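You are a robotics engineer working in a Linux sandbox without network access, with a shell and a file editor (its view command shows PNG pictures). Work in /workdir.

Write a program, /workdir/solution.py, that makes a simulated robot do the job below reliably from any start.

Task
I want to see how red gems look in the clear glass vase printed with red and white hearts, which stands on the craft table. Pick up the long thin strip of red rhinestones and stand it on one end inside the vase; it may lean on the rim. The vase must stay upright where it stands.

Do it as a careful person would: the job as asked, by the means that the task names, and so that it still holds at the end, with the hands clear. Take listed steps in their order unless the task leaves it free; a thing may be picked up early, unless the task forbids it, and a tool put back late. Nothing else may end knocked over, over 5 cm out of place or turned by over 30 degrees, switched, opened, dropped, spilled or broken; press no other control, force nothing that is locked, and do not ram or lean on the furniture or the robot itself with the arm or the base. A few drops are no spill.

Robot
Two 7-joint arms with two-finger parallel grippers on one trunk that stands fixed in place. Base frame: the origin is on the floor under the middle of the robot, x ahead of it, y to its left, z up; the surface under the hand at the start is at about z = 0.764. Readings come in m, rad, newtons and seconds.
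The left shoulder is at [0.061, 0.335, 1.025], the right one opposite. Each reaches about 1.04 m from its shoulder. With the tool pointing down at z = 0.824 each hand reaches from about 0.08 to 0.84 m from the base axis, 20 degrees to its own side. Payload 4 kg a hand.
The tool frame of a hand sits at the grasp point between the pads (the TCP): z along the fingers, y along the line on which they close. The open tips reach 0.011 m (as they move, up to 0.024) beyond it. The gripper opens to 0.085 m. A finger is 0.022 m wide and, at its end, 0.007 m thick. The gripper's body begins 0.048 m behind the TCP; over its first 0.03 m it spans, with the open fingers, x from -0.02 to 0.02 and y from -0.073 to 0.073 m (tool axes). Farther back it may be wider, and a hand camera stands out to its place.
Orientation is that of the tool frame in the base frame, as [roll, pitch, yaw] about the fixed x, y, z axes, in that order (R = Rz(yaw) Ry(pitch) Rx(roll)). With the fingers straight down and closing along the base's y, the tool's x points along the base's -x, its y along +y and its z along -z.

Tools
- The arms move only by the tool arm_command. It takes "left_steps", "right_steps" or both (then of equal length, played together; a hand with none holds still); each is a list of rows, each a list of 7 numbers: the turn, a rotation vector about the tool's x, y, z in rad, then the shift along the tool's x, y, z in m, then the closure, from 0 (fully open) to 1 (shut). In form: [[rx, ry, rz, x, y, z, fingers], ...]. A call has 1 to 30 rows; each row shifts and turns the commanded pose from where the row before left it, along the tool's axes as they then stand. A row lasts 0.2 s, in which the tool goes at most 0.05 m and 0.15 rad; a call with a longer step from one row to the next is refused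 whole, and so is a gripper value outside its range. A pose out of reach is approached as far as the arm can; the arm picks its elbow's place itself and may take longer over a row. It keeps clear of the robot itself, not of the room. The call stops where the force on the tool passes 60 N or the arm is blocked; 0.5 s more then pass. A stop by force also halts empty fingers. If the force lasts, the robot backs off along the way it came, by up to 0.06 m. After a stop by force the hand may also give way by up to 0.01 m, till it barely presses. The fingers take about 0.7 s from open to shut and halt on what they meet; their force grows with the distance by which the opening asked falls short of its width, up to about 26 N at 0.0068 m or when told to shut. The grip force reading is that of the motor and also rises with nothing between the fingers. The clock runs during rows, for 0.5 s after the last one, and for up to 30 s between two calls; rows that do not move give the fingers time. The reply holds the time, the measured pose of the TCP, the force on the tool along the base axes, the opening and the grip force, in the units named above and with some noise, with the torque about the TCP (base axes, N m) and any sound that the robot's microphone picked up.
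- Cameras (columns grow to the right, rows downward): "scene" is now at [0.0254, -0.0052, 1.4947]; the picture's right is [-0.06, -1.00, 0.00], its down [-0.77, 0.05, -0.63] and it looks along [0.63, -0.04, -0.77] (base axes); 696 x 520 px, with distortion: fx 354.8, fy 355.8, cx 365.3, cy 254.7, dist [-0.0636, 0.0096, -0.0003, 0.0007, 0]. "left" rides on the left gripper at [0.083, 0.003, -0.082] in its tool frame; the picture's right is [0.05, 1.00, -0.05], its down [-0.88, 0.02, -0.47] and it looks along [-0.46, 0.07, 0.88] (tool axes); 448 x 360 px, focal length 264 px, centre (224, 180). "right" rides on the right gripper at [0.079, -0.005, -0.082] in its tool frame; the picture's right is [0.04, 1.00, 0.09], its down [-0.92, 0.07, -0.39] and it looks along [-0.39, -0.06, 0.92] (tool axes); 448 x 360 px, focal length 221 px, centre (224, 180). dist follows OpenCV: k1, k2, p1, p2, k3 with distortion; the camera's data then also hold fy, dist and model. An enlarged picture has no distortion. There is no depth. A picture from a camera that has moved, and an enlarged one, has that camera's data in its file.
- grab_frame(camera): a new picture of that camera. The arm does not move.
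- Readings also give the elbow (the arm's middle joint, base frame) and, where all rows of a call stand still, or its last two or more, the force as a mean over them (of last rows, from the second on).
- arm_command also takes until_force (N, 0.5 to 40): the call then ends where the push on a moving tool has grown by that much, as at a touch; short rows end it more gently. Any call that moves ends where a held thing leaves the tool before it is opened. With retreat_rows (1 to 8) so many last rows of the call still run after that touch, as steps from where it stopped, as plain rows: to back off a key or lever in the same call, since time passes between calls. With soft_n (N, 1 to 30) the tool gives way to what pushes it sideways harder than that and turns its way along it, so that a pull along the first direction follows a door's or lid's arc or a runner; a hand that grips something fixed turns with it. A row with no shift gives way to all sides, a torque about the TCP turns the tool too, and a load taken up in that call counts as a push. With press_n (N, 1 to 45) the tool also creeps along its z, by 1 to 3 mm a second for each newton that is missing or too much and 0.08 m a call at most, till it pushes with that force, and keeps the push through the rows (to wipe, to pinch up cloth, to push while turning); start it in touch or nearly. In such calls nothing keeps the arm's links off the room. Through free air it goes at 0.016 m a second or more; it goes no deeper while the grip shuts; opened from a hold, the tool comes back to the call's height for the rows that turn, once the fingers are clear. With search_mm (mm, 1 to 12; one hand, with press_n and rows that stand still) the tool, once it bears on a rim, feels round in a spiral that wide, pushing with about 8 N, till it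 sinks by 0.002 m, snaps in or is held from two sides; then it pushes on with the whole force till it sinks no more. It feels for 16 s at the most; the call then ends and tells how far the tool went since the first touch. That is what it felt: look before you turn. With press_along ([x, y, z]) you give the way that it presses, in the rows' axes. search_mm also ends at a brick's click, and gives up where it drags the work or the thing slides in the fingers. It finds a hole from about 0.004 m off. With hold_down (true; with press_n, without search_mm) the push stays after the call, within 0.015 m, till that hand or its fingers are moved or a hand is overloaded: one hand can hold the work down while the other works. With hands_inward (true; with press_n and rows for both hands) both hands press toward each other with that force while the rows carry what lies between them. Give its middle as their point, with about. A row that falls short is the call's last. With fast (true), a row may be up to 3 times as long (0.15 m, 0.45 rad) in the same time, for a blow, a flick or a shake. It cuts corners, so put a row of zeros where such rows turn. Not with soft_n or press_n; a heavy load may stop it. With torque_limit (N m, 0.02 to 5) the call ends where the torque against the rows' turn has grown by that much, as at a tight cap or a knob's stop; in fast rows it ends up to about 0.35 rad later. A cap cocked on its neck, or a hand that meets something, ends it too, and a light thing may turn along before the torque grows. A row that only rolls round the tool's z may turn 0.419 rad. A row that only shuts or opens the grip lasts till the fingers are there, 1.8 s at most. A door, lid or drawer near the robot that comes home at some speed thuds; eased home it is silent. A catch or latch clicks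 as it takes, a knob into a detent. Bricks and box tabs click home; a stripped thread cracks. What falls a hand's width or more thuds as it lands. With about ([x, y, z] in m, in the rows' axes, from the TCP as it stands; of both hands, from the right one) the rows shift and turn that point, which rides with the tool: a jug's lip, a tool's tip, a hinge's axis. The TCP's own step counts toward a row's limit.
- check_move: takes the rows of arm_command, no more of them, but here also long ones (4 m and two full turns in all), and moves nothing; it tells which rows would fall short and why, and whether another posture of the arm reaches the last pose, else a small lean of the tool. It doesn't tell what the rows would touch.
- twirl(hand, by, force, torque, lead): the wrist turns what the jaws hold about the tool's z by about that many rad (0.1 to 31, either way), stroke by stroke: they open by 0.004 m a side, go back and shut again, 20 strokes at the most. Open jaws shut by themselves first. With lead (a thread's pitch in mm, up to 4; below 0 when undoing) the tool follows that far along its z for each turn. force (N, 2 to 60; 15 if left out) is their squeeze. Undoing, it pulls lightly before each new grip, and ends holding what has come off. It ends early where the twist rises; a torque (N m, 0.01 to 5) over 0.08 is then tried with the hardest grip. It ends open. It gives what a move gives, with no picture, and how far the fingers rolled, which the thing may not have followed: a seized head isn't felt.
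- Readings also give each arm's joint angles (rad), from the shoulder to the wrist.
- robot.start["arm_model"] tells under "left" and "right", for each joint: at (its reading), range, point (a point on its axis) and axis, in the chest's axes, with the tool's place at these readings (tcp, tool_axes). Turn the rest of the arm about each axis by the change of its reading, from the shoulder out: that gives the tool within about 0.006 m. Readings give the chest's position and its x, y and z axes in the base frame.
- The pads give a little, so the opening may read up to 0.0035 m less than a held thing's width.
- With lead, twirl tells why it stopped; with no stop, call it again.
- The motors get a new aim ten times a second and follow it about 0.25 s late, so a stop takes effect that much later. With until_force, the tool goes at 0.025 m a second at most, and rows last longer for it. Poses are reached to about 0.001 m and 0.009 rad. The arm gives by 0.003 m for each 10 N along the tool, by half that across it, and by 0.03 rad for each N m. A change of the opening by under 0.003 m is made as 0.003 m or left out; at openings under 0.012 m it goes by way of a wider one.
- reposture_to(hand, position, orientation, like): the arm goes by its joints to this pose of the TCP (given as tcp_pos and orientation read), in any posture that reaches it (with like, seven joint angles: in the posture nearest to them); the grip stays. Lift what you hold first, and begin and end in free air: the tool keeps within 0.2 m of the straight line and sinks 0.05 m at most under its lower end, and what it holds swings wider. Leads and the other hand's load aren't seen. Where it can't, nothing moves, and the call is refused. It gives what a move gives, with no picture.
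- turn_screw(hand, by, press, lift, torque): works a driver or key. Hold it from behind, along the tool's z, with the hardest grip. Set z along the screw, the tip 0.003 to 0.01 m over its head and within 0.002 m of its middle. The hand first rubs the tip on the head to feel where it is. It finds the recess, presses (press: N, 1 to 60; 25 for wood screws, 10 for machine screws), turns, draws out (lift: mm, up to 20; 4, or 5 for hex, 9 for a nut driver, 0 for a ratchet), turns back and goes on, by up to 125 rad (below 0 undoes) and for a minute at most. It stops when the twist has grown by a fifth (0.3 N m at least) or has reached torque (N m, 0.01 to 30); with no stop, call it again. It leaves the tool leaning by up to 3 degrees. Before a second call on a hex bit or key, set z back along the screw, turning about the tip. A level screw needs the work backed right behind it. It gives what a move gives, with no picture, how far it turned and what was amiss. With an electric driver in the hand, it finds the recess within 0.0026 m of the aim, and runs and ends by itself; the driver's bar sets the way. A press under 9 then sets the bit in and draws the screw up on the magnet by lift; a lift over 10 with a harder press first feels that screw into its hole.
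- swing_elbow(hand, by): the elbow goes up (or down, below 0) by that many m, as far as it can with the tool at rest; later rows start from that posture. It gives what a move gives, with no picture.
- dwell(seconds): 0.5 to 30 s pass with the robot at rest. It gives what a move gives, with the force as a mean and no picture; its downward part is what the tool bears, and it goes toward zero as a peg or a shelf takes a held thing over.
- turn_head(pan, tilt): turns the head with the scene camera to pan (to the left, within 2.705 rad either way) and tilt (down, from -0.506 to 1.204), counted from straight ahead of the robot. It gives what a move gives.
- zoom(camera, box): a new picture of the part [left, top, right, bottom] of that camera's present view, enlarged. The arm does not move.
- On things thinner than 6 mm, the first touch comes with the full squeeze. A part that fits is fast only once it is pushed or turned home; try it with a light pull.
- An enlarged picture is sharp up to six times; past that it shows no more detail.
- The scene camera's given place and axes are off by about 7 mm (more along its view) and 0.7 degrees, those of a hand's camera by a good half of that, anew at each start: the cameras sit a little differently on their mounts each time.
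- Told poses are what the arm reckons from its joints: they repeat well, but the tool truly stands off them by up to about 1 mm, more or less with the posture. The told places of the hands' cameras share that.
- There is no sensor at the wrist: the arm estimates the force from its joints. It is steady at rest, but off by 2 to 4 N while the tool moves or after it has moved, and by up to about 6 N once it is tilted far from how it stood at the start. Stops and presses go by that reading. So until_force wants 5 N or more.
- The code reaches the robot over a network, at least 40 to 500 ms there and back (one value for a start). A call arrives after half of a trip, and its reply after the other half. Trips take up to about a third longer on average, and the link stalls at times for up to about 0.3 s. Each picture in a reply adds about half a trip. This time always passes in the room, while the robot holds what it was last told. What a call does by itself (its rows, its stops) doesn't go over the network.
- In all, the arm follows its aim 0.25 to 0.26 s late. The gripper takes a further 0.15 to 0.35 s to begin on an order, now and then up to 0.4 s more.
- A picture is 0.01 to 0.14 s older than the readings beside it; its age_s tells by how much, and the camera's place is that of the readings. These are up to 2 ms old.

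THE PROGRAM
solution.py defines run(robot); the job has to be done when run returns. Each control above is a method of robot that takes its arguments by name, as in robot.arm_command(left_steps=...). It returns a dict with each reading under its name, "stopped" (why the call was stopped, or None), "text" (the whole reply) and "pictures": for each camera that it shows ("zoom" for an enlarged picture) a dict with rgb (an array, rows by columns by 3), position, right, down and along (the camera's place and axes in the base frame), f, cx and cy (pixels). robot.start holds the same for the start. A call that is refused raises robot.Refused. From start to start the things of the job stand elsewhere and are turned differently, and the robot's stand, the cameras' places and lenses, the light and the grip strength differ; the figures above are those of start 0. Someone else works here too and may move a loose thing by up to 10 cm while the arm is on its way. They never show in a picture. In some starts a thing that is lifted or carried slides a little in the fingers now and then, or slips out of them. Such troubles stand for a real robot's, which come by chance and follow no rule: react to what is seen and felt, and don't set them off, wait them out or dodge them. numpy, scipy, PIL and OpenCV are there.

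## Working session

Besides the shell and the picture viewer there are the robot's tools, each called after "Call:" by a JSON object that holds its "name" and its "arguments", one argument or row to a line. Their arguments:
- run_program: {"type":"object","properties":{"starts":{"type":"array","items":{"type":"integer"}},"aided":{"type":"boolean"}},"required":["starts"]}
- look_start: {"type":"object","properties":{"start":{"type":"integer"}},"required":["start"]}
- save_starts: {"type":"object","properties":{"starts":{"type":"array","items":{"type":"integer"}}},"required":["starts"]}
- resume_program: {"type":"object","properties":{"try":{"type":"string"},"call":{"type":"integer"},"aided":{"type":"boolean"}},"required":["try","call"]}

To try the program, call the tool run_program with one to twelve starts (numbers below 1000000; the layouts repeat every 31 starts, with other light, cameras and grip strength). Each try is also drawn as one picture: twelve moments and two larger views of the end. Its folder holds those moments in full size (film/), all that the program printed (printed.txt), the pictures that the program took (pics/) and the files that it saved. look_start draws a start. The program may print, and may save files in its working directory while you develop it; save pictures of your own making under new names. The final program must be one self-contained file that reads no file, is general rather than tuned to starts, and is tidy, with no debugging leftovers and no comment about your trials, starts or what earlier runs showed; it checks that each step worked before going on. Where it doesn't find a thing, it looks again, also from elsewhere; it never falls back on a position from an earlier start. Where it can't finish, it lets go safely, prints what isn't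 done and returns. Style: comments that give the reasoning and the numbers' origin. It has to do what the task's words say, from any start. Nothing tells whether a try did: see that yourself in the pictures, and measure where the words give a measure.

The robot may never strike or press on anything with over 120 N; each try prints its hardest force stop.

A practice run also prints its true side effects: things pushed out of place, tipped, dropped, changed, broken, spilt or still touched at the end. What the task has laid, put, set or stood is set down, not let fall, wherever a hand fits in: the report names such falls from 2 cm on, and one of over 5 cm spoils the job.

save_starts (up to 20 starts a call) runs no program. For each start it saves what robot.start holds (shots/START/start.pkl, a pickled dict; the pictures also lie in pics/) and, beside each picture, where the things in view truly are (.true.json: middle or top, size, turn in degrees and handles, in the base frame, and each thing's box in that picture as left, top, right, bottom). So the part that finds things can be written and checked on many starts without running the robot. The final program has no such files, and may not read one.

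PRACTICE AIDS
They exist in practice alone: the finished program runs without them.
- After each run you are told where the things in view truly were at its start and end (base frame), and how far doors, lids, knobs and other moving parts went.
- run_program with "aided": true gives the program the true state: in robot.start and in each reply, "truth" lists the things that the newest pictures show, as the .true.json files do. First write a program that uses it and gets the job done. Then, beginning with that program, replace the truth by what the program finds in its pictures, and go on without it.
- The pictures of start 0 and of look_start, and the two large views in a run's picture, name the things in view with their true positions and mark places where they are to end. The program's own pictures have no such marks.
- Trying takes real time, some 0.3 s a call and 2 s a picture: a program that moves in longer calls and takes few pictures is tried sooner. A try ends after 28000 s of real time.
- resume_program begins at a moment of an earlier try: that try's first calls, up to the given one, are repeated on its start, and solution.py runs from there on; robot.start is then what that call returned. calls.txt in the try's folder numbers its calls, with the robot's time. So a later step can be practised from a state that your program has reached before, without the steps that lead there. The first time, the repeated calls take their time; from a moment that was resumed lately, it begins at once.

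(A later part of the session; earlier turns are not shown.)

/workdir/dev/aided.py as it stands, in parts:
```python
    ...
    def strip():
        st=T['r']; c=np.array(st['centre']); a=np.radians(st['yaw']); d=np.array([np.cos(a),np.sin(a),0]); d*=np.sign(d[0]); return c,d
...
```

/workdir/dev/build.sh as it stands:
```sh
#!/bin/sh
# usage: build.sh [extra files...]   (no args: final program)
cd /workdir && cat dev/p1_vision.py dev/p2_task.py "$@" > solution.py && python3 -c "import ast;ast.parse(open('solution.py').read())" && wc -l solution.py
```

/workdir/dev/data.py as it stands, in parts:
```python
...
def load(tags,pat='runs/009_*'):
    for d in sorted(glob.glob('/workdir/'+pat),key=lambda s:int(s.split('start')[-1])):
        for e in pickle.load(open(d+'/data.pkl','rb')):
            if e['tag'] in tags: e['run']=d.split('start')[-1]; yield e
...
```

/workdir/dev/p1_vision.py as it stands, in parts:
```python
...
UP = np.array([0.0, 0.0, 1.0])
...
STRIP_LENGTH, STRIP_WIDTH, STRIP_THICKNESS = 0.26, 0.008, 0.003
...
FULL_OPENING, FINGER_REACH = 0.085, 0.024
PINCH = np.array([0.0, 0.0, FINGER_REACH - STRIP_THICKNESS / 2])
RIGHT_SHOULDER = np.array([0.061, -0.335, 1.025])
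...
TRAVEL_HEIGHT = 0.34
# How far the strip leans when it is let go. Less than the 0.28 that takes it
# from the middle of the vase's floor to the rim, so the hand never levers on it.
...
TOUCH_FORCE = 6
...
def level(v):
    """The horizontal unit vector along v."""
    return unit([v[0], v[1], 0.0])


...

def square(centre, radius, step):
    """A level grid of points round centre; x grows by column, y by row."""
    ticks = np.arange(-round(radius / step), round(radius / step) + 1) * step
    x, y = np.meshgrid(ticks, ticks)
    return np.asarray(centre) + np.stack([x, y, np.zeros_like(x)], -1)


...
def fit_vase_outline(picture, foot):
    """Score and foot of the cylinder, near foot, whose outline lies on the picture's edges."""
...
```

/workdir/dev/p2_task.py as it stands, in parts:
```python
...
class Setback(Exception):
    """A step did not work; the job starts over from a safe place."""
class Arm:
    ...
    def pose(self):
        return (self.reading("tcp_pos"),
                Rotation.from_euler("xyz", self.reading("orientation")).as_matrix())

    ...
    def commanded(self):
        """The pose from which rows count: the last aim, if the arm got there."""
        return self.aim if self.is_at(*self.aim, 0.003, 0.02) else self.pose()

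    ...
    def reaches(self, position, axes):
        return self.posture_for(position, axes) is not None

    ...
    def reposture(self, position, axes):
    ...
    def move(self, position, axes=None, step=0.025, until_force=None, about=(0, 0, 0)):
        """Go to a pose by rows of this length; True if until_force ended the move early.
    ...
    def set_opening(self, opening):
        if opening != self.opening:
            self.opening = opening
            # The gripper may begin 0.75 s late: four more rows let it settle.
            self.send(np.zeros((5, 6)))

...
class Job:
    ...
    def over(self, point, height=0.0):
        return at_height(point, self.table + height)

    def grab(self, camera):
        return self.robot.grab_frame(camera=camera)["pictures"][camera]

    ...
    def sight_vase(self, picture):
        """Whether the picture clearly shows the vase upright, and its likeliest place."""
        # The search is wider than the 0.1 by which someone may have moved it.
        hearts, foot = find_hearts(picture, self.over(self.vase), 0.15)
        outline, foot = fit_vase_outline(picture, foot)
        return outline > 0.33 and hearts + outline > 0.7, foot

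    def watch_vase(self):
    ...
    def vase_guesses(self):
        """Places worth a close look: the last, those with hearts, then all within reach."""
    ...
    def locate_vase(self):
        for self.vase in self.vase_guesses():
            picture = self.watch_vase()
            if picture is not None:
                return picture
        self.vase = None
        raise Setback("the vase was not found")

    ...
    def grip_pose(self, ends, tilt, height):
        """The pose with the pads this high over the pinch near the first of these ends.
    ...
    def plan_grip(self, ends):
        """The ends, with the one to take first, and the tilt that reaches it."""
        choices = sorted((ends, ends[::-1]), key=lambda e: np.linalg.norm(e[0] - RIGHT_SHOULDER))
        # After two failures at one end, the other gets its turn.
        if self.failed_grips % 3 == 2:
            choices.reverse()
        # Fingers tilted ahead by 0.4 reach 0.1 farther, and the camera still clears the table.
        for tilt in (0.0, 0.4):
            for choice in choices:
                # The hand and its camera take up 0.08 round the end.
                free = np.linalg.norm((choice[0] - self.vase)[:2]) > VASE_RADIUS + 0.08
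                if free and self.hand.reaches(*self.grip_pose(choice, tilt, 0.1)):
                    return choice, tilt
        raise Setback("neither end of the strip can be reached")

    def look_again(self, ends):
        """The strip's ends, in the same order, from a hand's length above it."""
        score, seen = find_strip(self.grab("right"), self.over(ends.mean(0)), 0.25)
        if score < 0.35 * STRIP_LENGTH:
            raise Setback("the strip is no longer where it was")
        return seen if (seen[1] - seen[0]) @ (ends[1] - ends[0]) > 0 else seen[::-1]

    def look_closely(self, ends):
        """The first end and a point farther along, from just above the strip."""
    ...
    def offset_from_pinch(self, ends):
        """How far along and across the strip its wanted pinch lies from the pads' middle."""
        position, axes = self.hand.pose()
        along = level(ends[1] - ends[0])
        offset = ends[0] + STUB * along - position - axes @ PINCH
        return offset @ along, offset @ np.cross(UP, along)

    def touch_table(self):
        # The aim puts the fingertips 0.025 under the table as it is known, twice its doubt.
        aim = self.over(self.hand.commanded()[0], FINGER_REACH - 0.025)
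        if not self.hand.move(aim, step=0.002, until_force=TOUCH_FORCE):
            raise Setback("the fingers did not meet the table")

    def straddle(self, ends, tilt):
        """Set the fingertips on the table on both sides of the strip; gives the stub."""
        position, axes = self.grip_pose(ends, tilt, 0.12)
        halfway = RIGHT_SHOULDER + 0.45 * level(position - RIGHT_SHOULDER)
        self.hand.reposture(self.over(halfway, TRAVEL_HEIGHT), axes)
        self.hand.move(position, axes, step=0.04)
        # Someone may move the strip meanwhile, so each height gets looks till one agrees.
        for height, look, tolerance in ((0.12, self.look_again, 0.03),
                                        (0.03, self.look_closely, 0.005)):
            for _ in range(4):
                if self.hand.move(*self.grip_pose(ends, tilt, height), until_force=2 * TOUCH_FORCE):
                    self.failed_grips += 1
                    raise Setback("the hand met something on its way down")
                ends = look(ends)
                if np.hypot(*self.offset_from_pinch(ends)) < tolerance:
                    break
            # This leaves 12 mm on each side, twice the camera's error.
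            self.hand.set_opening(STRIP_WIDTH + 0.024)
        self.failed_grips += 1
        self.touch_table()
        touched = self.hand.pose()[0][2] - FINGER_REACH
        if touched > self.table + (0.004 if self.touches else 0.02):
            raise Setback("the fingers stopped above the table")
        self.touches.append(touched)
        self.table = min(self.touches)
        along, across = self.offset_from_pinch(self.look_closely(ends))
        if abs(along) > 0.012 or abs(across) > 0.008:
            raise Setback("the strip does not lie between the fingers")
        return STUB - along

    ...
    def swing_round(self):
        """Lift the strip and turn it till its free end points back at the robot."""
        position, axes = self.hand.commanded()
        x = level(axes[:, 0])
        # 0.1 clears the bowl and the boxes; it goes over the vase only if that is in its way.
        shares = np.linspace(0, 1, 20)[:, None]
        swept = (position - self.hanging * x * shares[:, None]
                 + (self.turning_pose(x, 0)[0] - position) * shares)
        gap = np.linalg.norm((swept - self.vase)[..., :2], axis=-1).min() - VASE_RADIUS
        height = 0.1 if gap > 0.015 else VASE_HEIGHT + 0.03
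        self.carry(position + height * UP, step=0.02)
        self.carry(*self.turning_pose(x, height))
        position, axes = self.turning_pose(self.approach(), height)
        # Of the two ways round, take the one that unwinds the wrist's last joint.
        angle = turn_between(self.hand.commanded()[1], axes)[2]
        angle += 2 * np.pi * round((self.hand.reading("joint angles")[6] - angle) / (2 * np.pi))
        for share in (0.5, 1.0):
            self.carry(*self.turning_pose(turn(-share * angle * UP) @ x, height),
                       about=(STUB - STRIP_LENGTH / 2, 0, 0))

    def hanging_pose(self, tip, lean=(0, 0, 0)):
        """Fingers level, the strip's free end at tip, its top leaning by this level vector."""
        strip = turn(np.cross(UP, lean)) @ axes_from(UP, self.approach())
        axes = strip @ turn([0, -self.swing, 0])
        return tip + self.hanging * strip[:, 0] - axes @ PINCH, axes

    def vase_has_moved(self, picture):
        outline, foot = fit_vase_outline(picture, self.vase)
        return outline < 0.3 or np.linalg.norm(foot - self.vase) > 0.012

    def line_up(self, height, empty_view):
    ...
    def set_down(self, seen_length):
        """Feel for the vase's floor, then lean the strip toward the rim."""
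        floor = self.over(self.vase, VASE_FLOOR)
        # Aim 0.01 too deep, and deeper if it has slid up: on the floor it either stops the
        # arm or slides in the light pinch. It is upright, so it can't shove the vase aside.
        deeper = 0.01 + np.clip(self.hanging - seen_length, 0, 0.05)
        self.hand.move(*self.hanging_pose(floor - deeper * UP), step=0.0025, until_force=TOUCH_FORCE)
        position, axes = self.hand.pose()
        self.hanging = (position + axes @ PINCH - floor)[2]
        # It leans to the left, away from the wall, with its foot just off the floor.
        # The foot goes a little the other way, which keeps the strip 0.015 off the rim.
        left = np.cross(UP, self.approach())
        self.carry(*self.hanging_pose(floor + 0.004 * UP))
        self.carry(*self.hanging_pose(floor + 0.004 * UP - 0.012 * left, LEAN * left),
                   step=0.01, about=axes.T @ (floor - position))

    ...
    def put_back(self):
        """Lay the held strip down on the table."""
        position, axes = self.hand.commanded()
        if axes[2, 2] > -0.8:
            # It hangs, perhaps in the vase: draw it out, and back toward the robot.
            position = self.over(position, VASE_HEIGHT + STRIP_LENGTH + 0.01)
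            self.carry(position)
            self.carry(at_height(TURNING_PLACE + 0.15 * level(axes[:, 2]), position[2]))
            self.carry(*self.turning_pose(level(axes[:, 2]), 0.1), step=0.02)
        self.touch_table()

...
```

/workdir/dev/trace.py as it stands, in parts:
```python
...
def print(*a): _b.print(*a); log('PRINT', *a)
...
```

```bash
cd /workdir && cp dev/p2_task.py dev/p2_task.bak13 && python3 - <<'E'
import re
p='dev/p2_task.py'; s=open(p).read()
def rep(a,b):
    global s
    assert s.count(a)==1,(s.count(a),a)
    s=s.replace(a,b)
rep('''        outline, foot = fit_vase_outline(picture, foot)
        return outline > 0.33''','''        outline, foot = fit_vase_outline(picture, foot)
        # About half of the clear glass's outline shows as edges; clutter matches under a third.
        return outline > 0.33''')
rep('''        for self.vase in self.vase_guesses():
            picture''','''        for guess in self.vase_guesses():
            self.vase = guess
            picture''')
rep('''        choices = sorted((ends, ends[::-1]), key=lambda e: np.linalg.norm(e[0] - RIGHT_SHOULDER))
''','''        # The end nearer to the robot's middle is also the one farther from the clutter.
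        choices = sorted((ends, ends[::-1]), key=lambda choice: np.linalg.norm(choice[0]))
''')
rep('''        position, axes = self.grip_pose(ends, tilt, 0.12)
        halfway = RIGHT_SHOULDER + 0.45 * level(position - RIGHT_SHOULDER)
        self.hand.reposture(self.over(halfway, TRAVEL_HEIGHT), axes)
        self.hand.move(position, axes, step=0.04)
        # Someone may move the strip meanwhile, so each height gets looks till one agrees.
        for height, look, tolerance in ((0.12, self.look_again, 0.03),
                                        (0.03, self.look_closely, 0.005)):
            for _ in range(4):
                if self.hand.move(*self.grip_pose(ends, tilt, height), until_force=2 * TOUCH_FORCE):
                    self.failed_grips += 1
                    raise Setback("the hand met something on its way down")
                ends = look(ends)
                if np.hypot(*self.offset_from_pinch(ends)) < tolerance:
                    break
            # This leaves 12 mm on each side, twice the camera's error.
            self.hand.set_opening(STRIP_WIDTH + 0.024)
        self.failed_grips += 1
        self.touch_table()
''','''        position, axes = self.grip_pose(ends, tilt, HOVER_HEIGHT)
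        self.hand.reposture(self.travel_point(position), axes)
        self.hand.move(position, axes, step=0.04)
        # Someone may move the strip meanwhile, so the hand looks anew after each move.
        for _ in range(3):
            ends = self.look_again(ends)
            if np.hypot(*self.offset_from_pinch(ends)) < 0.03:
                break
            self.feel_toward(ends, tilt, HOVER_HEIGHT)
        # This leaves 12 mm on each side, twice the camera's error.
        self.hand.set_opening(STRIP_WIDTH + 0.024)
        for _ in range(4):
            self.feel_toward(ends, tilt, 0.03)
            ends = self.look_closely(ends)
            if np.hypot(*self.offset_from_pinch(ends)) < 0.005:
                break
        self.failed_grips += 1
        self.touch_table()
''')
rep('''    def straddle(self, ends, tilt):''','''    def feel_toward(self, ends, tilt, height):
        if self.hand.move(*self.grip_pose(ends, tilt, height), until_force=2 * TOUCH_FORCE):
            self.failed_grips += 1
            raise Setback("the hand met something on its way to the strip")

    def straddle(self, ends, tilt):''')
rep('''    def grab(self, camera):''','''    def travel_point(self, position):
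        """High on the way to position, and near enough for the fingers to point down there."""
        return self.over(RIGHT_SHOULDER + 0.45 * level(position - RIGHT_SHOULDER), TRAVEL_HEIGHT)

    def grab(self, camera):''')
rep('''self.hand.reaches(*self.grip_pose(choice, tilt, 0.1))''','''self.hand.reaches(*self.grip_pose(choice, tilt, 0.1))''')
rep('''        outline, foot = fit_vase_outline(picture, self.vase)
        return''','''        outline, foot = fit_vase_outline(picture, self.vase)
        # The fit repeats within about 5 mm, and the mouth leaves 35 mm round the strip.
        return''')
rep('''        deeper = 0.01 + np.clip(self.hanging - seen_length, 0, 0.05)
        self.hand.move(*self.hanging_pose(floor - deeper * UP), step=0.0025, until_force=TOUCH_FORCE)
        position, axes = self.hand.pose()
        self.hanging = (position + axes @ PINCH - floor)[2]
''','''        aim = self.hanging_pose(floor - (0.01 + np.clip(self.hanging - seen_length, 0, 0.05)) * UP)
        for _ in range(3):
            self.hand.move(*aim, step=0.0025, until_force=TOUCH_FORCE)
            position, axes = self.hand.pose()
            self.hanging = (position + axes @ PINCH - floor)[2]
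            # The seen length is good to 0.01; a stop above that may be the reading's drift.
            if self.hanging < seen_length + 0.01:
                break
        if self.hanging > STRIP_LENGTH + 0.005:
            raise Setback("the strip stopped above the vase's floor")
''')
rep('''        position, axes = self.hand.commanded()
        # Fingers that point down are among the things on the table, and open only a little.
        self.hand.set_opening(max(self.hand.opening, 0.03) if axes[2, 2] < -0.8 else FULL_OPENING)
        self.hanging = None
        if position[2] < self.table + TRAVEL_HEIGHT - 0.01:
            position = position - 0.12 * axes[:, 2] + 0.04 * UP
            self.hand.move(position, step=0.02)
            self.hand.move(self.over(position, TRAVEL_HEIGHT), step=0.04)
''','''        position, axes = self.hand.commanded()
        if points_down(axes):
            # Among the things on the table the fingers open only a little, and go as they came.
            self.hand.set_opening(max(self.hand.opening, 0.03))
            clear = self.over(position, max(position[2] - self.table, HOVER_HEIGHT + FINGER_REACH))
            away = self.travel_point(position)
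        else:
            self.hand.set_opening(FULL_OPENING)
            clear = position - 0.12 * axes[:, 2] + 0.04 * UP
            away = self.over(clear, TRAVEL_HEIGHT)
        self.hanging = None
        if position[2] < self.table + TRAVEL_HEIGHT - 0.01:
            self.hand.move(clear, step=0.02)
            self.hand.move(away, step=0.04)
''')
rep('''        if axes[2, 2] > -0.8:''','''        if not points_down(axes):''')
open(p,'w').write(s)
p='dev/p1_vision.py'; s=open(p).read()
rep('''def square(centre''','''def points_down(axes):
    return axes[2, 2] < -0.8


def square(centre''')
rep('''# How far the strip leans''','''# With the pads this high over its end, the hand's camera sees the whole strip.
HOVER_HEIGHT = 0.12
# How far the strip leans''')
open(p,'w').write(s)
E
awk 'length>100{print FILENAME": "FNR}' dev/p1_vision.py dev/p2_task.py; python3 - <<'E'
import pickle,glob
for s in range(16):
    d=pickle.load(open(f'/workdir/shots/{s}/start.pkl','rb'))
    print(s,d['right_tcp_pos'],d['left_tcp_pos'])
E
cat > dev/plan.py <<'E'
_PLAN={8:('drop',5),0:('drop',3),3:('dropmove',4),4:('drop',5),6:('dropmove',5),9:('drop',5),13:('drop',2),15:('dropmove',1)}
E
dev/build.sh dev/trace.py dev/sab.py dev/plan.py
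```

```text
0 [0.4151, -0.1972, 1.1245] [0.4315, 0.1583, 1.139]
1 [0.3387, -0.1637, 1.1773] [0.4495, 0.1, 1.1059]
2 [0.4208, -0.1848, 1.1604] [0.4402, 0.135, 1.1228]
3 [0.3882, -0.2467, 1.1213] [0.5402, 0.0579, 1.1301]
4 [0.4379, -0.141, 1.0968] [0.4043, 0.2183, 1.1385]
5 [0.4111, -0.2061, 1.1111] [0.3679, 0.0826, 1.165]
6 [0.3352, -0.1705, 1.2133] [0.4418, 0.1277, 1.1255]
7 [0.3984, -0.2296, 1.1791] [0.441, 0.1301, 1.1]
8 [0.4422, -0.4216, 1.0881] [0.3723, 0.0556, 1.1883]
9 [0.4054, -0.2164, 1.1234] [0.361, 0.1051, 1.1524]
10 [0.3822, -0.255, 1.1864] [0.3648, 0.0914, 1.1814]
11 [0.3849, -0.2511, 1.1485] [0.4452, 0.1149, 1.0878]
12 [0.3512, -0.1348, 1.1755] [0.4243, 0.1785, 1.1189]
13 [0.3048, -0.2202, 1.2322] [0.4519, 0.0846, 1.1055]
14 [0.4126, -0.2023, 1.1392] [0.3513, 0.1335, 1.1603]
15 [0.3924, -0.2401, 1.1721] [0.3726, 0.0515, 1.1894]
972 solution.py
```

Call:
{"name": "run_program", "arguments": {
  "starts": [70,93,96,97,99,102,106,108],
  "aided": true
}}

```text
start 70: the program ran to its end; ended at 346 s after 203 calls; force stops 0; side effects: none; picture: runs/014_start70/film.png
truly, at the start (base frame, m): rhinestone strip middle [0.586, -0.179, 0.753], turned 168.0 degrees; heart print vase middle [0.903, -0.24, 0.825], turned 153.0 degrees; string art plaque middle [0.644, -0.447, 0.907], turned 167.0 degrees
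truly, at the end (base frame, m): rhinestone strip middle [0.902, -0.213, 0.878], turned -96.0 degrees; heart print vase middle [0.903, -0.24, 0.825], turned 153.0 degrees; string art plaque middle [0.635, -0.472, 0.907], turned 166.0 degrees; paint brush middle [0.682, -0.341, 0.756], turned 5.0 degrees; nozzle cap middle [1.01, -0.377, 0.862], turned -90.0 degrees; white paper strip middle [0.646, 0.001, 0.752], its own corners [[0.609, 0.147, 0.752], [0.561, -0.124, 0.752], [0.684, -0.145, 0.752], [0.732, 0.125, 0.752]], 100% lying open; butterfly box flap middle [0.665, -0.431, 0.808], turned to -0.0 degrees (shut 0.0, open 95.0); gem bowl middle [0.85, 0.106, 0.791], turned -147.0 degrees; teaspoon middle [0.725, 0.182, 0.759], turned 13.0 degrees; round bead case middle [0.812, -0.532, 0.894], turned -96.0 degrees; bead case lid middle [0.809, -0.557, 0.914], turned to -0.0 degrees (shut 0.0, open 130.0); wild flower box lid middle [0.925, -0.542, 0.931], turned 174.0 degrees; rose print box flap middle [0.962, -0.448, 0.825], turned to 0.0 degrees (shut 0.0, open 95.0); bottle cap middle [1.019, -0.488, 0.939], turned -132.0 degrees; butterfly box lid middle [0.656, -0.505, 0.838], turned to -0.0 degrees (shut 0.0, open 115.0); glue bottle middle [1.01, -0.377, 0.804], turned -90.0 degrees
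truly, parts that move: easel strut turns from 0 (shut) to 45 (open) degrees: 45.2 at the start, 45.2 to 45.2 on the way, 45.2 at the end; butterfly box flap turns from 0 (shut) to 95 (open) degrees: -0 at the start, -0 to -0 on the way, -0 at the end; butterfly box lid turns from 0 (shut) to 115 (open) degrees: -0 at the start, -0 to -0 on the way, -0 at the end; bead case lid turns from 0 (shut) to 130 (open) degrees: -0 at the start, -0 to -0 on the way, -0 at the end; rose print box flap turns from 0 (shut) to 95 (open) degrees: 0 at the start, 0 to 0 on the way, 0 at the end; rose print box lid turns from 0 (shut) to 115 (open) degrees: -0 at the start, -0 to -0 on the way, -0 at the end
TEST ('drop', 5)
Setback: the strip does not lie between the fingers.
Setback: the strip slipped out of the fingers.
Setback: the right arm stopped in row 4 (right hand): the held thing left the tool; the commanded pose is now the measured one.
Done: the strip stands in the vase.

start 93: the program ran to its end; ended at 211 s after 110 calls; force stops 0; side effects: none; picture: runs/014_start93/film.png
truly, at the start (base frame, m): rhinestone strip middle [0.625, -0.15, 0.765], turned 174.0 degrees; heart print vase middle [0.938, 0.011, 0.837], turned -169.0 degrees
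truly, at the end (base frame, m): rhinestone strip middle [0.931, 0.036, 0.893], turned -87.0 degrees; heart print vase middle [0.938, 0.011, 0.837], turned -169.0 degrees; teaspoon middle [0.712, 0.234, 0.771], turned 16.0 degrees; gem bowl middle [0.88, 0.198, 0.803], turned -65.0 degrees; white paper sheet middle [0.782, 0.4, 0.764], its own corners [[0.638, 0.502, 0.764], [0.647, 0.286, 0.764], [0.926, 0.298, 0.764], [0.917, 0.514, 0.764]], 100% lying open; white paper strip middle [0.697, 0.052, 0.764], its own corners [[0.642, 0.193, 0.764], [0.628, -0.082, 0.764], [0.753, -0.088, 0.764], [0.767, 0.186, 0.764]], 100% lying open; paint dish middle [0.982, 0.345, 0.777], turned -138.0 degrees; LED tea light middle [1.074, 0.264, 0.781], turned -47.0 degrees; sponge middle [0.718, 0.576, 0.78]; LED tea light middle [1.06, 0.129, 0.781], turned -138.0 degrees; jar lid middle [1.13, 0.16, 0.83], turned -106.0 degrees; large wooden heart middle [1.033, 0.434, 0.767], turned -82.0 degrees
truly, parts that move: butterfly box flap turns from 0 (shut) to 95 (open) degrees: -0 at the start, -0 to -0 on the way, -0 at the end; butterfly box lid turns from 0 (shut) to 115 (open) degrees: -0 at the start, -0 to -0 on the way, -0 at the end
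TEST ('drop', 3)
Setback: the strip slipped out of the fingers.
Setback: the right arm fell short of its aim.
Setback: the right arm fell short of its aim.
Done: the strip stands in the vase.

start 96: the program ran to its end; ended at 156 s after 81 calls; force stops 0; side effects: none; picture: runs/014_start96/film.png
truly, at the start (base frame, m): rhinestone strip middle [0.673, -0.228, 0.756], turned -1.0 degrees; heart print vase middle [0.86, -0.096, 0.827], turned -102.0 degrees
truly, at the end (base frame, m): rhinestone strip middle [0.858, -0.07, 0.883], turned 95.0 degrees; heart print vase middle [0.86, -0.096, 0.827], turned -102.0 degrees; teaspoon middle [0.788, 0.156, 0.762], turned -18.0 degrees; white paper strip middle [0.733, -0.03, 0.755], its own corners [[0.696, 0.117, 0.755], [0.648, -0.154, 0.755], [0.771, -0.176, 0.755], [0.819, 0.095, 0.755]], 100% lying open; white paper sheet middle [0.849, 0.305, 0.755], its own corners [[0.716, 0.42, 0.755], [0.704, 0.205, 0.755], [0.983, 0.19, 0.755], [0.994, 0.406, 0.755]], 100% lying open; gem bowl middle [0.932, 0.085, 0.794], turned -96.0 degrees; sponge middle [0.803, 0.486, 0.771]
truly, parts that move: easel strut turns from 0 (shut) to 45 (open) degrees: 45.2 at the start, 45.2 to 45.2 on the way, 45.2 at the end; butterfly box flap turns from 0 (shut) to 95 (open) degrees: -0 at the start, -0 to -0 on the way, -0 at the end; butterfly box lid turns from 0 (shut) to 115 (open) degrees: -0 at the start, -0 to -0 on the way, -0 at the end; bead case lid turns from 0 (shut) to 130 (open) degrees: -0 at the start, -0 to -0 on the way, -0 at the end
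TEST ('dropmove', 4)
Setback: the strip is no longer under the hand.
Setback: the strip slipped out of the fingers.
Done: the strip stands in the vase.

start 97: the program ran to its end; ended at 175 s after 91 calls; force stops 0; side effects: none; picture: runs/014_start97/film.png
truly, at the start (base frame, m): rhinestone strip middle [0.651, -0.095, 0.762], turned 29.0 degrees; heart print vase middle [0.894, 0.126, 0.833], turned 174.0 degrees; string art plaque middle [0.779, -0.279, 0.918], turned 180.0 degrees
truly, at the end (base frame, m): rhinestone strip middle [0.882, 0.149, 0.889], turned 119.0 degrees; heart print vase middle [0.894, 0.126, 0.833], turned 174.0 degrees; teaspoon middle [0.693, 0.333, 0.768], turned 13.0 degrees; gem bowl middle [0.844, 0.31, 0.8], turned -34.0 degrees; white paper sheet middle [0.721, 0.511, 0.761], its own corners [[0.565, 0.593, 0.761], [0.601, 0.38, 0.761], [0.876, 0.428, 0.761], [0.84, 0.641, 0.761]], 100% lying open; white paper strip middle [0.658, 0.143, 0.761], its own corners [[0.636, 0.293, 0.761], [0.559, 0.029, 0.761], [0.679, -0.006, 0.761], [0.756, 0.257, 0.761]], 100% lying open; paint dish middle [0.921, 0.465, 0.774], turned -102.0 degrees; LED tea light middle [0.975, 0.282, 0.778], turned -64.0 degrees; paint brush middle [0.8, -0.144, 0.765], turned -20.0 degrees; sponge middle [0.635, 0.677, 0.777]; rinse cup middle [1.049, 0.438, 0.803], turned -46.0 degrees; string art plaque middle [0.779, -0.279, 0.918], turned 180.0 degrees; LED tea light middle [1.033, 0.333, 0.778], turned -126.0 degrees; flat back gem middle [0.84, 0.676, 0.768], turned -40.0 degrees; large wooden heart middle [0.971, 0.567, 0.764], turned -25.0 degrees; butterfly box flap middle [0.798, -0.233, 0.816], turned to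 -0.0 degrees (shut 0.0, open 95.0)
truly, parts that move: easel strut turns from 0 (shut) to 45 (open) degrees: 45.2 at the start, 45.2 to 45.2 on the way, 45.2 at the end; butterfly box flap turns from 0 (shut) to 95 (open) degrees: -0 at the start, -0 to -0 on the way, -0 at the end; butterfly box lid turns from 0 (shut) to 115 (open) degrees: -0 at the start, -0 to -0 on the way, -0 at the end
TEST ('drop', 5)
Setback: the strip slipped out of the fingers.
Done: the strip stands in the vase.

start 99: the program ran to its end; ended at 132 s after 61 calls; force stops 0; side effects: none; picture: runs/014_start99/film.png
truly, at the start (base frame, m): rhinestone strip middle [0.637, -0.165, 0.759], turned -2.0 degrees; heart print vase middle [0.978, -0.098, 0.831], turned -158.0 degrees
truly, at the end (base frame, m): rhinestone strip middle [0.975, -0.072, 0.887], turned 91.0 degrees; heart print vase middle [0.978, -0.098, 0.831], turned -158.0 degrees; gem bowl middle [0.877, 0.183, 0.797], turned -142.0 degrees; teaspoon middle [0.766, 0.261, 0.765], turned 2.0 degrees; white paper strip middle [0.702, 0.056, 0.758], its own corners [[0.648, 0.197, 0.758], [0.63, -0.077, 0.758], [0.755, -0.086, 0.758], [0.773, 0.189, 0.758]], 100% lying open; LED tea light middle [0.96, 0.098, 0.775], turned -44.0 degrees; string art plaque middle [0.744, -0.402, 0.914], turned 169.0 degrees; paint dish middle [0.991, 0.334, 0.771], turned -144.0 degrees; LED tea light middle [1.069, 0.199, 0.775], turned -64.0 degrees; paint brush middle [0.823, -0.296, 0.762], turned -13.0 degrees; white paper sheet middle [0.781, 0.401, 0.758], its own corners [[0.635, 0.501, 0.758], [0.647, 0.285, 0.758], [0.926, 0.301, 0.758], [0.914, 0.516, 0.758]], 100% lying open; nozzle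 cap middle [1.08, -0.299, 0.867], turned -91.0 degrees; butterfly box flap middle [0.772, -0.359, 0.814], turned to -0.0 degrees (shut 0.0, open 95.0); jar lid middle [1.15, 0.196, 0.824], turned -37.0 degrees; rinse cup middle [1.102, 0.274, 0.801], turned -64.0 degrees; round bead case middle [0.924, -0.457, 0.897], turned -90.0 degrees
truly, parts that move: butterfly box flap turns from 0 (shut) to 95 (open) degrees: -0 at the start, -0 to -0 on the way, -0 at the end; butterfly box lid turns from 0 (shut) to 115 (open) degrees: -0 at the start, -0 to -0 on the way, -0 at the end; rose print box flap turns from 0 (shut) to 95 (open) degrees: 0 at the start, 0 to 0 on the way, 0 at the end
TEST ('dropmove', 5)
Setback: the strip slipped out of the fingers.
Done: the strip stands in the vase.

start 102: the program ran to its end; ended at 168 s after 74 calls; force stops 0; side effects: none; picture: runs/014_start102/film.png
truly, at the start (base frame, m): rhinestone strip middle [0.83, -0.114, 0.759], turned 174.0 degrees; heart print vase middle [0.913, 0.035, 0.831], turned -58.0 degrees; string art plaque middle [0.739, -0.365, 0.911], turned 173.0 degrees
truly, at the end (base frame, m): rhinestone strip middle [0.902, 0.058, 0.887], turned 109.0 degrees; heart print vase middle [0.913, 0.035, 0.831], turned -58.0 degrees; teaspoon middle [0.741, 0.278, 0.765], turned 10.0 degrees; gem bowl middle [0.876, 0.213, 0.797], turned -84.0 degrees; white paper sheet middle [0.778, 0.427, 0.758], its own corners [[0.633, 0.528, 0.758], [0.644, 0.312, 0.758], [0.922, 0.325, 0.758], [0.912, 0.541, 0.758]], 100% lying open; white paper strip middle [0.696, 0.082, 0.758], its own corners [[0.644, 0.224, 0.758], [0.624, -0.051, 0.758], [0.749, -0.06, 0.758], [0.769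, 0.214, 0.758]], 100% lying open; paint dish middle [0.97, 0.325, 0.771], turned -117.0 degrees; LED tea light middle [1.007, 0.141, 0.776], turned -87.0 degrees; paint brush middle [0.827, -0.241, 0.762], turned -25.0 degrees; sponge middle [0.714, 0.602, 0.774]; rinse cup middle [1.074, 0.342, 0.801], turned -54.0 degrees; string art plaque middle [0.739, -0.365, 0.911], turned 173.0 degrees
truly, parts that move: butterfly box flap turns from 0 (shut) to 95 (open) degrees: -0 at the start, -0 to -0 on the way, -0 at the end; butterfly box lid turns from 0 (shut) to 115 (open) degrees: -0 at the start, -0 to -0 on the way, -0 at the end; bead case lid turns from 0 (shut) to 130 (open) degrees: -0 at the start, -0 to -0 on the way, -0 at the end; rose print box flap turns from 0 (shut) to 95 (open) degrees: 0 at the start, 0 to 0 on the way, 0 at the end
TEST ('drop', 5)
Setback: the strip slipped out of the fingers.
Done: the strip stands in the vase.

start 106: the program ran to its end; ended at 105 s after 63 calls; force stops 0; side effects: none; picture: runs/014_start106/film.png
truly, at the start (base frame, m): rhinestone strip middle [0.637, -0.201, 0.77], turned 0.0 degrees; heart print vase middle [0.897, -0.015, 0.841], turned -144.0 degrees; white paper strip middle [0.683, 0.099, 0.769], its own corners [[0.621, 0.237, 0.769], [0.62, -0.038, 0.769], [0.745, -0.039, 0.769], [0.746, 0.236, 0.769]], 100% lying open; string art plaque middle [0.751, -0.346, 0.927], turned 168.0 degrees
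truly, at the end (base frame, m): rhinestone strip middle [0.893, 0.01, 0.897], turned -88.0 degrees; heart print vase middle [0.897, -0.015, 0.841], turned -144.0 degrees; gem bowl middle [0.872, 0.248, 0.808], turned -108.0 degrees; teaspoon middle [0.71, 0.3, 0.776], turned 6.0 degrees; white paper strip middle [0.683, 0.099, 0.769], its own corners [[0.621, 0.237, 0.769], [0.62, -0.038, 0.769], [0.745, -0.039, 0.769], [0.746, 0.236, 0.769]], 100% lying open; white paper sheet middle [0.741, 0.449, 0.769], its own corners [[0.589, 0.54, 0.769], [0.615, 0.325, 0.769], [0.892, 0.358, 0.769], [0.867, 0.572, 0.769]], 100% lying open; paint dish middle [0.934, 0.394, 0.782], turned -91.0 degrees; LED tea light middle [1.015, 0.215, 0.786], turned -95.0 degrees; string art plaque middle [0.751, -0.346, 0.927], turned 168.0 degrees; LED tea light middle [1.02, 0.297, 0.786], turned -65.0 degrees; paint brush middle [0.783, -0.243, 0.773], turned 12.0 degrees; butterfly box flap middle [0.78, -0.304, 0.824], turned to -0.0 degrees (shut 0.0, open 95.0); jar lid middle [1.125, 0.266, 0.835], turned -88.0 degrees; rinse cup middle [1.073, 0.372, 0.811], turned -115.0 degrees
truly, parts that move: easel strut turns from 0 (shut) to 45 (open) degrees: 45.2 at the start, 45.2 to 45.2 on the way, 45.2 at the end; butterfly box lid turns from 0 (shut) to 115 (open) degrees: -0 at the start, -0 to -0 on the way, -0 at the end; butterfly box flap turns from 0 (shut) to 95 (open) degrees: -0 at the start, -0 to -0 on the way, -0 at the end; rose print box flap turns from 0 (shut) to 95 (open) degrees: 0 at the start, 0 to 0 on the way, 0 at the end
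TEST ('drop', 2)
Setback: the strip slipped out of the fingers.
Done: the strip stands in the vase.

start 108: the program ran to its end; ended at 113 s after 55 calls; force stops 0; side effects: none; picture: runs/014_start108/film.png
truly, at the start (base frame, m): rhinestone strip middle [0.632, -0.251, 0.755], turned -152.0 degrees; heart print vase middle [0.976, -0.071, 0.826], turned 84.0 degrees
truly, at the end (base frame, m): rhinestone strip middle [0.971, -0.046, 0.882], turned 99.0 degrees; heart print vase middle [0.976, -0.071, 0.826], turned 84.0 degrees; gem bowl middle [0.891, 0.121, 0.793], turned -124.0 degrees; teaspoon middle [0.779, 0.2, 0.761], turned 4.0 degrees; white paper sheet middle [0.811, 0.348, 0.754], its own corners [[0.676, 0.462, 0.754], [0.667, 0.246, 0.754], [0.946, 0.235, 0.754], [0.954, 0.45, 0.754]], 100% lying open; white paper strip middle [0.699, 0.012, 0.754], its own corners [[0.66, 0.158, 0.754], [0.615, -0.114, 0.754], [0.739, -0.134, 0.754], [0.783, 0.138, 0.754]], 100% lying open; paint dish middle [0.997, 0.219, 0.767], turned -63.0 degrees; LED tea light middle [1.016, 0.055, 0.771], turned -124.0 degrees; LED tea light middle [1.062, 0.162, 0.771], turned -143.0 degrees; nozzle cap middle [1.04, -0.342, 0.863], turned -122.0 degrees; paint brush middle [0.779, -0.34, 0.758], turned 3.0 degrees
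truly, parts that move: easel strut turns from 0 (shut) to 45 (open) degrees: 45.2 at the start, 45.2 to 45.2 on the way, 45.2 at the end; butterfly box flap turns from 0 (shut) to 95 (open) degrees: -0 at the start, -0 to -0 on the way, -0 at the end; butterfly box lid turns from 0 (shut) to 115 (open) degrees: -0 at the start, -0 to -0 on the way, -0 at the end; bead case lid turns from 0 (shut) to 130 (open) degrees: -0 at the start, -0 to -0 on the way, -0 at the end; rose print box flap turns from 0 (shut) to 95 (open) degrees: 0 at the start, 0 to 0 on the way, 0 at the end
TEST ('dropmove', 1)
Setback: the strip slipped out of the fingers.
Done: the strip stands in the vase.
```

```bash
cd /workdir && dev/lg 014_start70 125 | sed -n '/slipped\|does not lie/,$p' | grep -v 'squeeze\|^>\|find_strip\|<pic>\|find_hearts\|fit_vase' | awk '!(/w 0.00[78]/ && /arm r/ && prev==substr($0,index($0,"["),6)) {print} {prev=substr($0,index($0,"["),6)}' | head -120
```

```text
PRINT Setback: the strip does not lie between the fingers.
    arm r 27.8 [0.4834, -0.1569, 0.8951] F [0.4, 0.3, -2.2] w 0.0318 0.0 
    arm r 29.5 [0.4761, -0.1603, 1.0914] F [0.7, 0.3, -1.7] w 0.0318 0.1 
    arm r 31.9 [0.4763, -0.1602, 1.091] F [1.0, 0.2, -2.0] w 0.0851 0.1 
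    zoom left ([0.539, -0.231, 0.753], 169.0, [0.752, 0.755]) ([0.903, -0.24, 0.825], 153.0, [0.752, 0.898])
  = strip_stands False
    grab_frame right ([0.539, -0.231, 0.753], 169.0, [0.752, 0.755]) ([0.903, -0.24, 0.825], 153.0, [0.752, 0.898])
  = locate_strip [[ 0.4089 -0.2001  0.753 ] [ 0.6613 -0.2537  0.753 ]]
  = plan_grip [[ 0.4089 -0.2001  0.753 ] [ 0.6613 -0.2537  0.753 ]] 0.0000
    rep r 34.6 [0.4868, -0.1898, 1.0914] F [1.1, -0.3, -0.8] w 0.0851 0.0 
    arm r 36.4 [0.4382, -0.2069, 0.8936] F [1.1, -0.1, -1.2] w 0.0851 0.1 
    grab_frame right ([0.539, -0.231, 0.753], 169.0, [0.752, 0.755]) ([0.903, -0.24, 0.825], 153.0, [0.752, 0.898])
  = look_again [[ 0.4099 -0.2057  0.753 ] [ 0.6636 -0.2527  0.753 ]]
  = offset_from_pinch 0.0019 -0.0040
    arm r 39.4 [0.4381, -0.2067, 0.894] F [1.3, 0.0, -1.6] w 0.0315 0.1 
    arm r 43.6 [0.4385, -0.2108, 0.8043] F [0.3, 0.4, -0.7] w 0.0315 0.0 
    grab_frame right ([0.539, -0.231, 0.753], 169.0, [0.752, 0.755]) ([0.903, -0.24, 0.825], 153.0, [0.752, 0.898])
  = look_closely [[ 0.4104 -0.2054  0.753 ] [ 0.5498 -0.2325  0.753 ]]
  = offset_from_pinch 0.0014 -0.0000
    arm r 47.9 [0.4394, -0.2105, 0.7754] F [0.3, -0.3, -1.7] w 0.0315 0.0 stopped in row 17 (right hand): the force on the to
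    grab_frame right ([0.539, -0.231, 0.753], 169.0, [0.752, 0.755]) ([0.903, -0.24, 0.825], 153.0, [0.752, 0.898])
  = look_closely [[ 0.4098 -0.2058  0.7529] [ 0.5078 -0.2258  0.7529]]
  = offset_from_pinch 0.0001 -0.0013
  = straddle 0.0299
    arm r 50.4 [0.4396, -0.2108, 0.7764] F [0.0, -1.9, -0.1] w 0.008 0.6 
    arm r 54.0 [0.4393, -0.2099, 0.7763] F [0.0, -0.3, 0.3] w 0.0129 0.1 
    arm r 60.1 [0.439, -0.2113, 0.7763] F [0.6, -1.1, 1.5] w 0.0123 0.1 
    arm r 62.6 [0.4387, -0.2109, 0.7763] F [0.9, 0.0, 2.7] w 0.008 10.7 
    arm r 65.2 [0.439, -0.2106, 0.7764] F [-0.1, 0.1, 1.9] w 0.008 11.6 
    arm r 66.9 [0.4389, -0.2112, 0.7764] F [0.0, -0.8, 1.9] w 0.0133 0.0 
    arm r 72.8 [0.439, -0.2101, 0.7762] F [0.2, 1.6, 1.2] w 0.0133 0.1 
    arm r 79.8 [0.4213, -0.0626, 0.8749] F [1.4, -0.3, -1.2] w 0.008 3.7 
    arm r 83.0 [0.5377, 0.0184, 0.8752] F [0.5, 0.8, -0.6] w 0.008 3.3 
    arm r 86.3 [0.6193, -0.0969, 0.8761] F [1.5, -0.1, 0.2] w 0.008 3.0 
    arm r 90.3 [0.7296, -0.2106, 1.1671] F [0.4, -2.2, -0.6] w 0.008 2.9 
    arm r 92.1 [0.7296, -0.2106, 1.1669] F [0.6, -2.4, -0.7] w 0.0129 0.0  heard: thud, thud
PRINT Setback: the strip slipped out of the fingers.
    arm r 97.4 [0.7296, -0.2105, 1.1669] F [0.7, -2.6, -0.5] w 0.0077 0.1 
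    arm r 100.8 [0.7296, -0.2106, 1.1669] F [0.6, -2.4, -0.9] w 0.0851 0.0 
    zoom left ([0.794, -0.078, 0.756], 72.0, [0.752, 0.76]) ([0.903, -0.24, 0.825], 153.0, [0.752, 0.898])
  = strip_stands False
    grab_frame right ([0.794, -0.078, 0.756], 72.0, [0.752, 0.76]) ([0.903, -0.24, 0.825], 153.0, [0.752, 0.898])
    grab_frame scene ([0.794, -0.078, 0.756], 72.0, [0.752, 0.76]) ([0.903, -0.24, 0.825], 153.0, [0.752, 0.898])
    rep r 112.8 [0.3996, -0.2002, 1.0914] F [0.8, 0.3, -0.8] w 0.0851 0.0 
    grab_frame right ([0.794, -0.078, 0.756], 72.0, [0.752, 0.76]) ([0.903, -0.24, 0.825], 153.0, [0.752, 0.898])
  = locate_strip [[ 0.7503 -0.2002  0.7529] [ 0.8277  0.0185  0.7529]]
  = plan_grip [[ 0.7503 -0.2002  0.7529] [ 0.8277  0.0185  0.7529]] 0.4000
    rep r 127.6 [0.5004, -0.2374, 1.0913] F [0.8, 0.3, -0.9] w 0.0851 0.1 
    arm r 130.2 [0.7576, -0.1797, 0.8918] F [0.6, 0.7, -2.0] w 0.0851 0.0 
    grab_frame right ([0.794, -0.078, 0.756], 72.0, [0.752, 0.76]) ([0.903, -0.24, 0.825], 153.0, [0.752, 0.898])
  = look_again [[ 0.7535 -0.2003  0.7529] [ 0.8351  0.0508  0.7529]]
  = offset_from_pinch 0.0005 -0.0022
    arm r 133.0 [0.7572, -0.1801, 0.8924] F [0.2, 0.9, -1.6] w 0.0315 0.1 
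    arm r 137.3 [0.7596, -0.1801, 0.8021] F [-0.3, 0.7, -1.0] w 0.0315 0.2 
    grab_frame right ([0.794, -0.078, 0.756], 72.0, [0.752, 0.76]) ([0.903, -0.24, 0.825], 153.0, [0.752, 0.898])
  = look_closely [[ 0.7547 -0.2012  0.7529] [ 0.8061 -0.0381  0.7529]]
  = offset_from_pinch -0.0002 -0.0016
    arm r 141.7 [0.76, -0.1808, 0.778] F [0.3, -0.3, -1.6] w 0.0315 0.4 stopped in row 18 (right hand): the force on the tool
    grab_frame right ([0.794, -0.078, 0.756], 72.0, [0.752, 0.76]) ([0.903, -0.24, 0.825], 153.0, [0.752, 0.898])
  = look_closely [[ 0.7541 -0.2015  0.7529] [ 0.807  -0.0389  0.7529]]
  = offset_from_pinch -0.0002 -0.0008
  = straddle 0.0302
    arm r 144.0 [0.7598, -0.1801, 0.7788] F [0.5, 0.9, 0.5] w 0.0077 0.4 
    arm r 147.8 [0.7602, -0.1804, 0.7788] F [1.9, 0.6, 0.8] w 0.0123 0.1 
    arm r 149.6 [0.7591, -0.1798, 0.7788] F [-1.3, 0.7, 2.5] w 0.0066 0.6 
    arm r 150.4 [0.7591, -0.1798, 0.7788] F [-1.2, 0.7, 2.5] w 0.0066 0.7 
    arm r 151.2 [0.7591, -0.1798, 0.7788] F [-1.1, 0.7, 2.6] w 0.0066 0.6 
    arm r 153.2 [0.7592, -0.1795, 0.7788] F [-1.5, -0.2, 2.7] w 0.0129 0.1 
    arm r 155.2 [0.7601, -0.1802, 0.7788] F [1.1, 0.4, 1.4] w 0.008 0.1 
    arm r 158.7 [0.7606, -0.1805, 0.7789] F [1.5, 0.8, 0.9] w 0.0129 0.1 
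    arm r 160.8 [0.7588, -0.18, 0.7789] F [-1.6, 0.8, 2.3] w 0.008 0.8 
    arm r 164.2 [0.7589, -0.1798, 0.7789] F [-1.7, 0.4, 2.5] w 0.0129 0.1 
    arm r 166.2 [0.7593, -0.1795, 0.7789] F [-1.0, -0.1, 2.1] w 0.0077 0.1 
    arm r 169.7 [0.7591, -0.1795, 0.7789] F [-1.4, 0.4, 1.4] w 0.0123 0.1 
    arm r 171.7 [0.7602, -0.1807, 0.7789] F [0.1, -0.1, 1.7] w 0.0066 0.2 
    arm r 172.6 [0.7602, -0.1807, 0.7789] F [0.1, 0.0, 1.5] w 0.0066 0.0 
    arm r 173.4 [0.7602, -0.1807, 0.7789] F [0.1, -0.1, 1.6] w 0.0066 0.1 
    arm r 175.4 [0.7606, -0.1808, 0.7789] F [1.3, -0.7, 1.2] w 0.0129 0.1 
    arm r 177.4 [0.759, -0.1802, 0.7787] F [-0.3, 0.0, 2.5] w 0.0077 0.5 
    arm r 181.3 [0.7586, -0.1802, 0.7787] F [1.3, 0.4, -0.5] w 0.0133 0.0 
    arm r 183.5 [0.7586, -0.1801, 0.7787] F [1.3, 0.9, -0.9] w 0.0063 0.1 
    arm r 184.3 [0.7586, -0.1801, 0.7787] F [1.3, 1.1, -1.2] w 0.0063 0.1 
    arm r 185.1 [0.7586, -0.1801, 0.7787] F [1.5, 1.1, -1.0] w 0.0063 0.1 
    arm r 187.5 [0.7586, -0.1802, 0.7787] F [1.4, 1.1, -1.2] w 0.0024 18.5 
    arm r 188.4 [0.7586, -0.1801, 0.7787] F [1.7, 1.2, -1.1] w 0.0024 18.3 
    arm r 189.2 [0.7586, -0.1801, 0.7787] F [1.3, 1.0, -1.2] w 0.0024 19.1 
    arm r 190.0 [0.7599, -0.1799, 0.783] F [1.0, 0.9, -2.1] w 0.0024 18.0 
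    arm r 193.4 [0.714, -0.3115, 0.7836] F [0.4, 3.2, -0.5] w 0.0024 18.0 
    arm r 195.1 [0.7144, -0.3127, 0.7825] F [-0.7, 2.3, -0.6] w 0.0024 18.4 stopped in row 5 (right hand): the force on the t
    arm r 197.1 [0.7141, -0.3125, 0.7831] F [-0.8, 1.9, 0.8] w 0.0301 0.1 
    arm r 198.9 [0.7137, -0.3153, 0.8947] F [1.5, -0.2, -2.8] w 0.0301 0.1 
    arm r 201.1 [0.5105, -0.3272, 1.0911] F [1.0, -0.3, -2.1] w 0.0301 0.1 
    arm r 203.5 [0.5106, -0.3271, 1.0909] F [1.4, -0.5, -1.7] w 0.0851 0.1 
    grab_frame right ([0.747, -0.21, 0.756], 72.0, [0.752, 0.76]) ([0.903, -0.24, 0.825], 153.0, [0.752, 0.898])
  = locate_strip [[ 0.7027 -0.3327  0.7529] [ 0.7824 -0.0873  0.7529]]
  = plan_grip [[ 0.7027 -0.3327  0.7529] [ 0.7824 -0.0873  0.7529]] 0.0000
    rep r 206.8 [0.5107, -0.3137, 1.0912] F [1.0, -0.3, -1.9] w 0.0851 0.0 
    arm r 209.2 [0.7123, -0.3039, 0.8941] F [0.8, -0.1, -1.2] w 0.0851 0.0 
    grab_frame right ([0.747, -0.21, 0.756], 72.0, [0.752, 0.76]) ([0.903, -0.24, 0.825], 153.0, [0.752, 0.898])
  = look_again [[ 0.7065 -0.3339  0.7529] [ 0.7868 -0.0866  0.7529]]
  = offset_from_pinch -0.0004 -0.0038
    arm r 212.1 [0.7118, -0.3039, 0.8939] F [0.8, -0.2, -1.6] w 0.0325 0.0 
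    arm r 216.3 [0.7157, -0.3056, 0.8036] F [0.7, 0.7, -1.8] w 0.0325 0.1 
    grab_frame right ([0.747, -0.21, 0.756], 72.0, [0.752, 0.76]) ([0.903, -0.24, 0.825], 153.0, [0.752, 0.898])
  = look_closely [[ 0.7062 -0.3333  0.7529] [ 0.7516 -0.1977  0.7529]]
  = offset_from_pinch 0.0007 0.0002
    arm r 220.7 [0.7162, -0.3059, 0.7755] F [0.1, 0.1, -1.3] w 0.0325 0.2 stopped in row 18 (right hand): the force on the to
    grab_frame right ([0.747, -0.21, 0.756], 72.0, [0.752, 0.76]) ([0.903, -0.24, 0.825], 153.0, [0.752, 0.898])
  = look_closely [[ 0.7061 -0.3338  0.7529] [ 0.7381 -0.238   0.7529]]
  = offset_from_pinch 0.0003 0.0008
  = straddle 0.0297
    arm r 223.1 [0.716, -0.3056, 0.7764] F [0.3, 0.1, 0.5] w 0.0066 0.3 
    arm r 223.9 [0.716, -0.3056, 0.7764] F [0.0, 0.1, 0.7] w 0.0066 0.4 
    arm r 224.7 [0.716, -0.3056, 0.7764] F [0.2, 0.3, 0.6] w 0.0066 0.1 
    arm r 226.8 [0.7163, -0.3058, 0.7764] F [1.8, -0.5, 0.5] w 0.0129 0.0 
    arm r 232.9 [0.7165, -0.3054, 0.7764] F [2.1, 0.3, 1.5] w 0.0123 0.1 
    arm r 235.1 [0.7152, -0.3049, 0.7762] F [-0.6, 1.0, 2.4] w 0.0077 0.1 
    arm r 238.7 [0.7155, -0.305, 0.7763] F [-0.4, 1.2, 1.8] w 0.0123 0.1 
    arm r 244.0 [0.7162, -0.3057, 0.7764] F [2.1, 0.0, 0.6] w 0.0133 0.1 
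    arm r 245.8 [0.7151, -0.3054, 0.7763] F [-0.7, 1.2, 2.1] w 0.0063 0.8 
```

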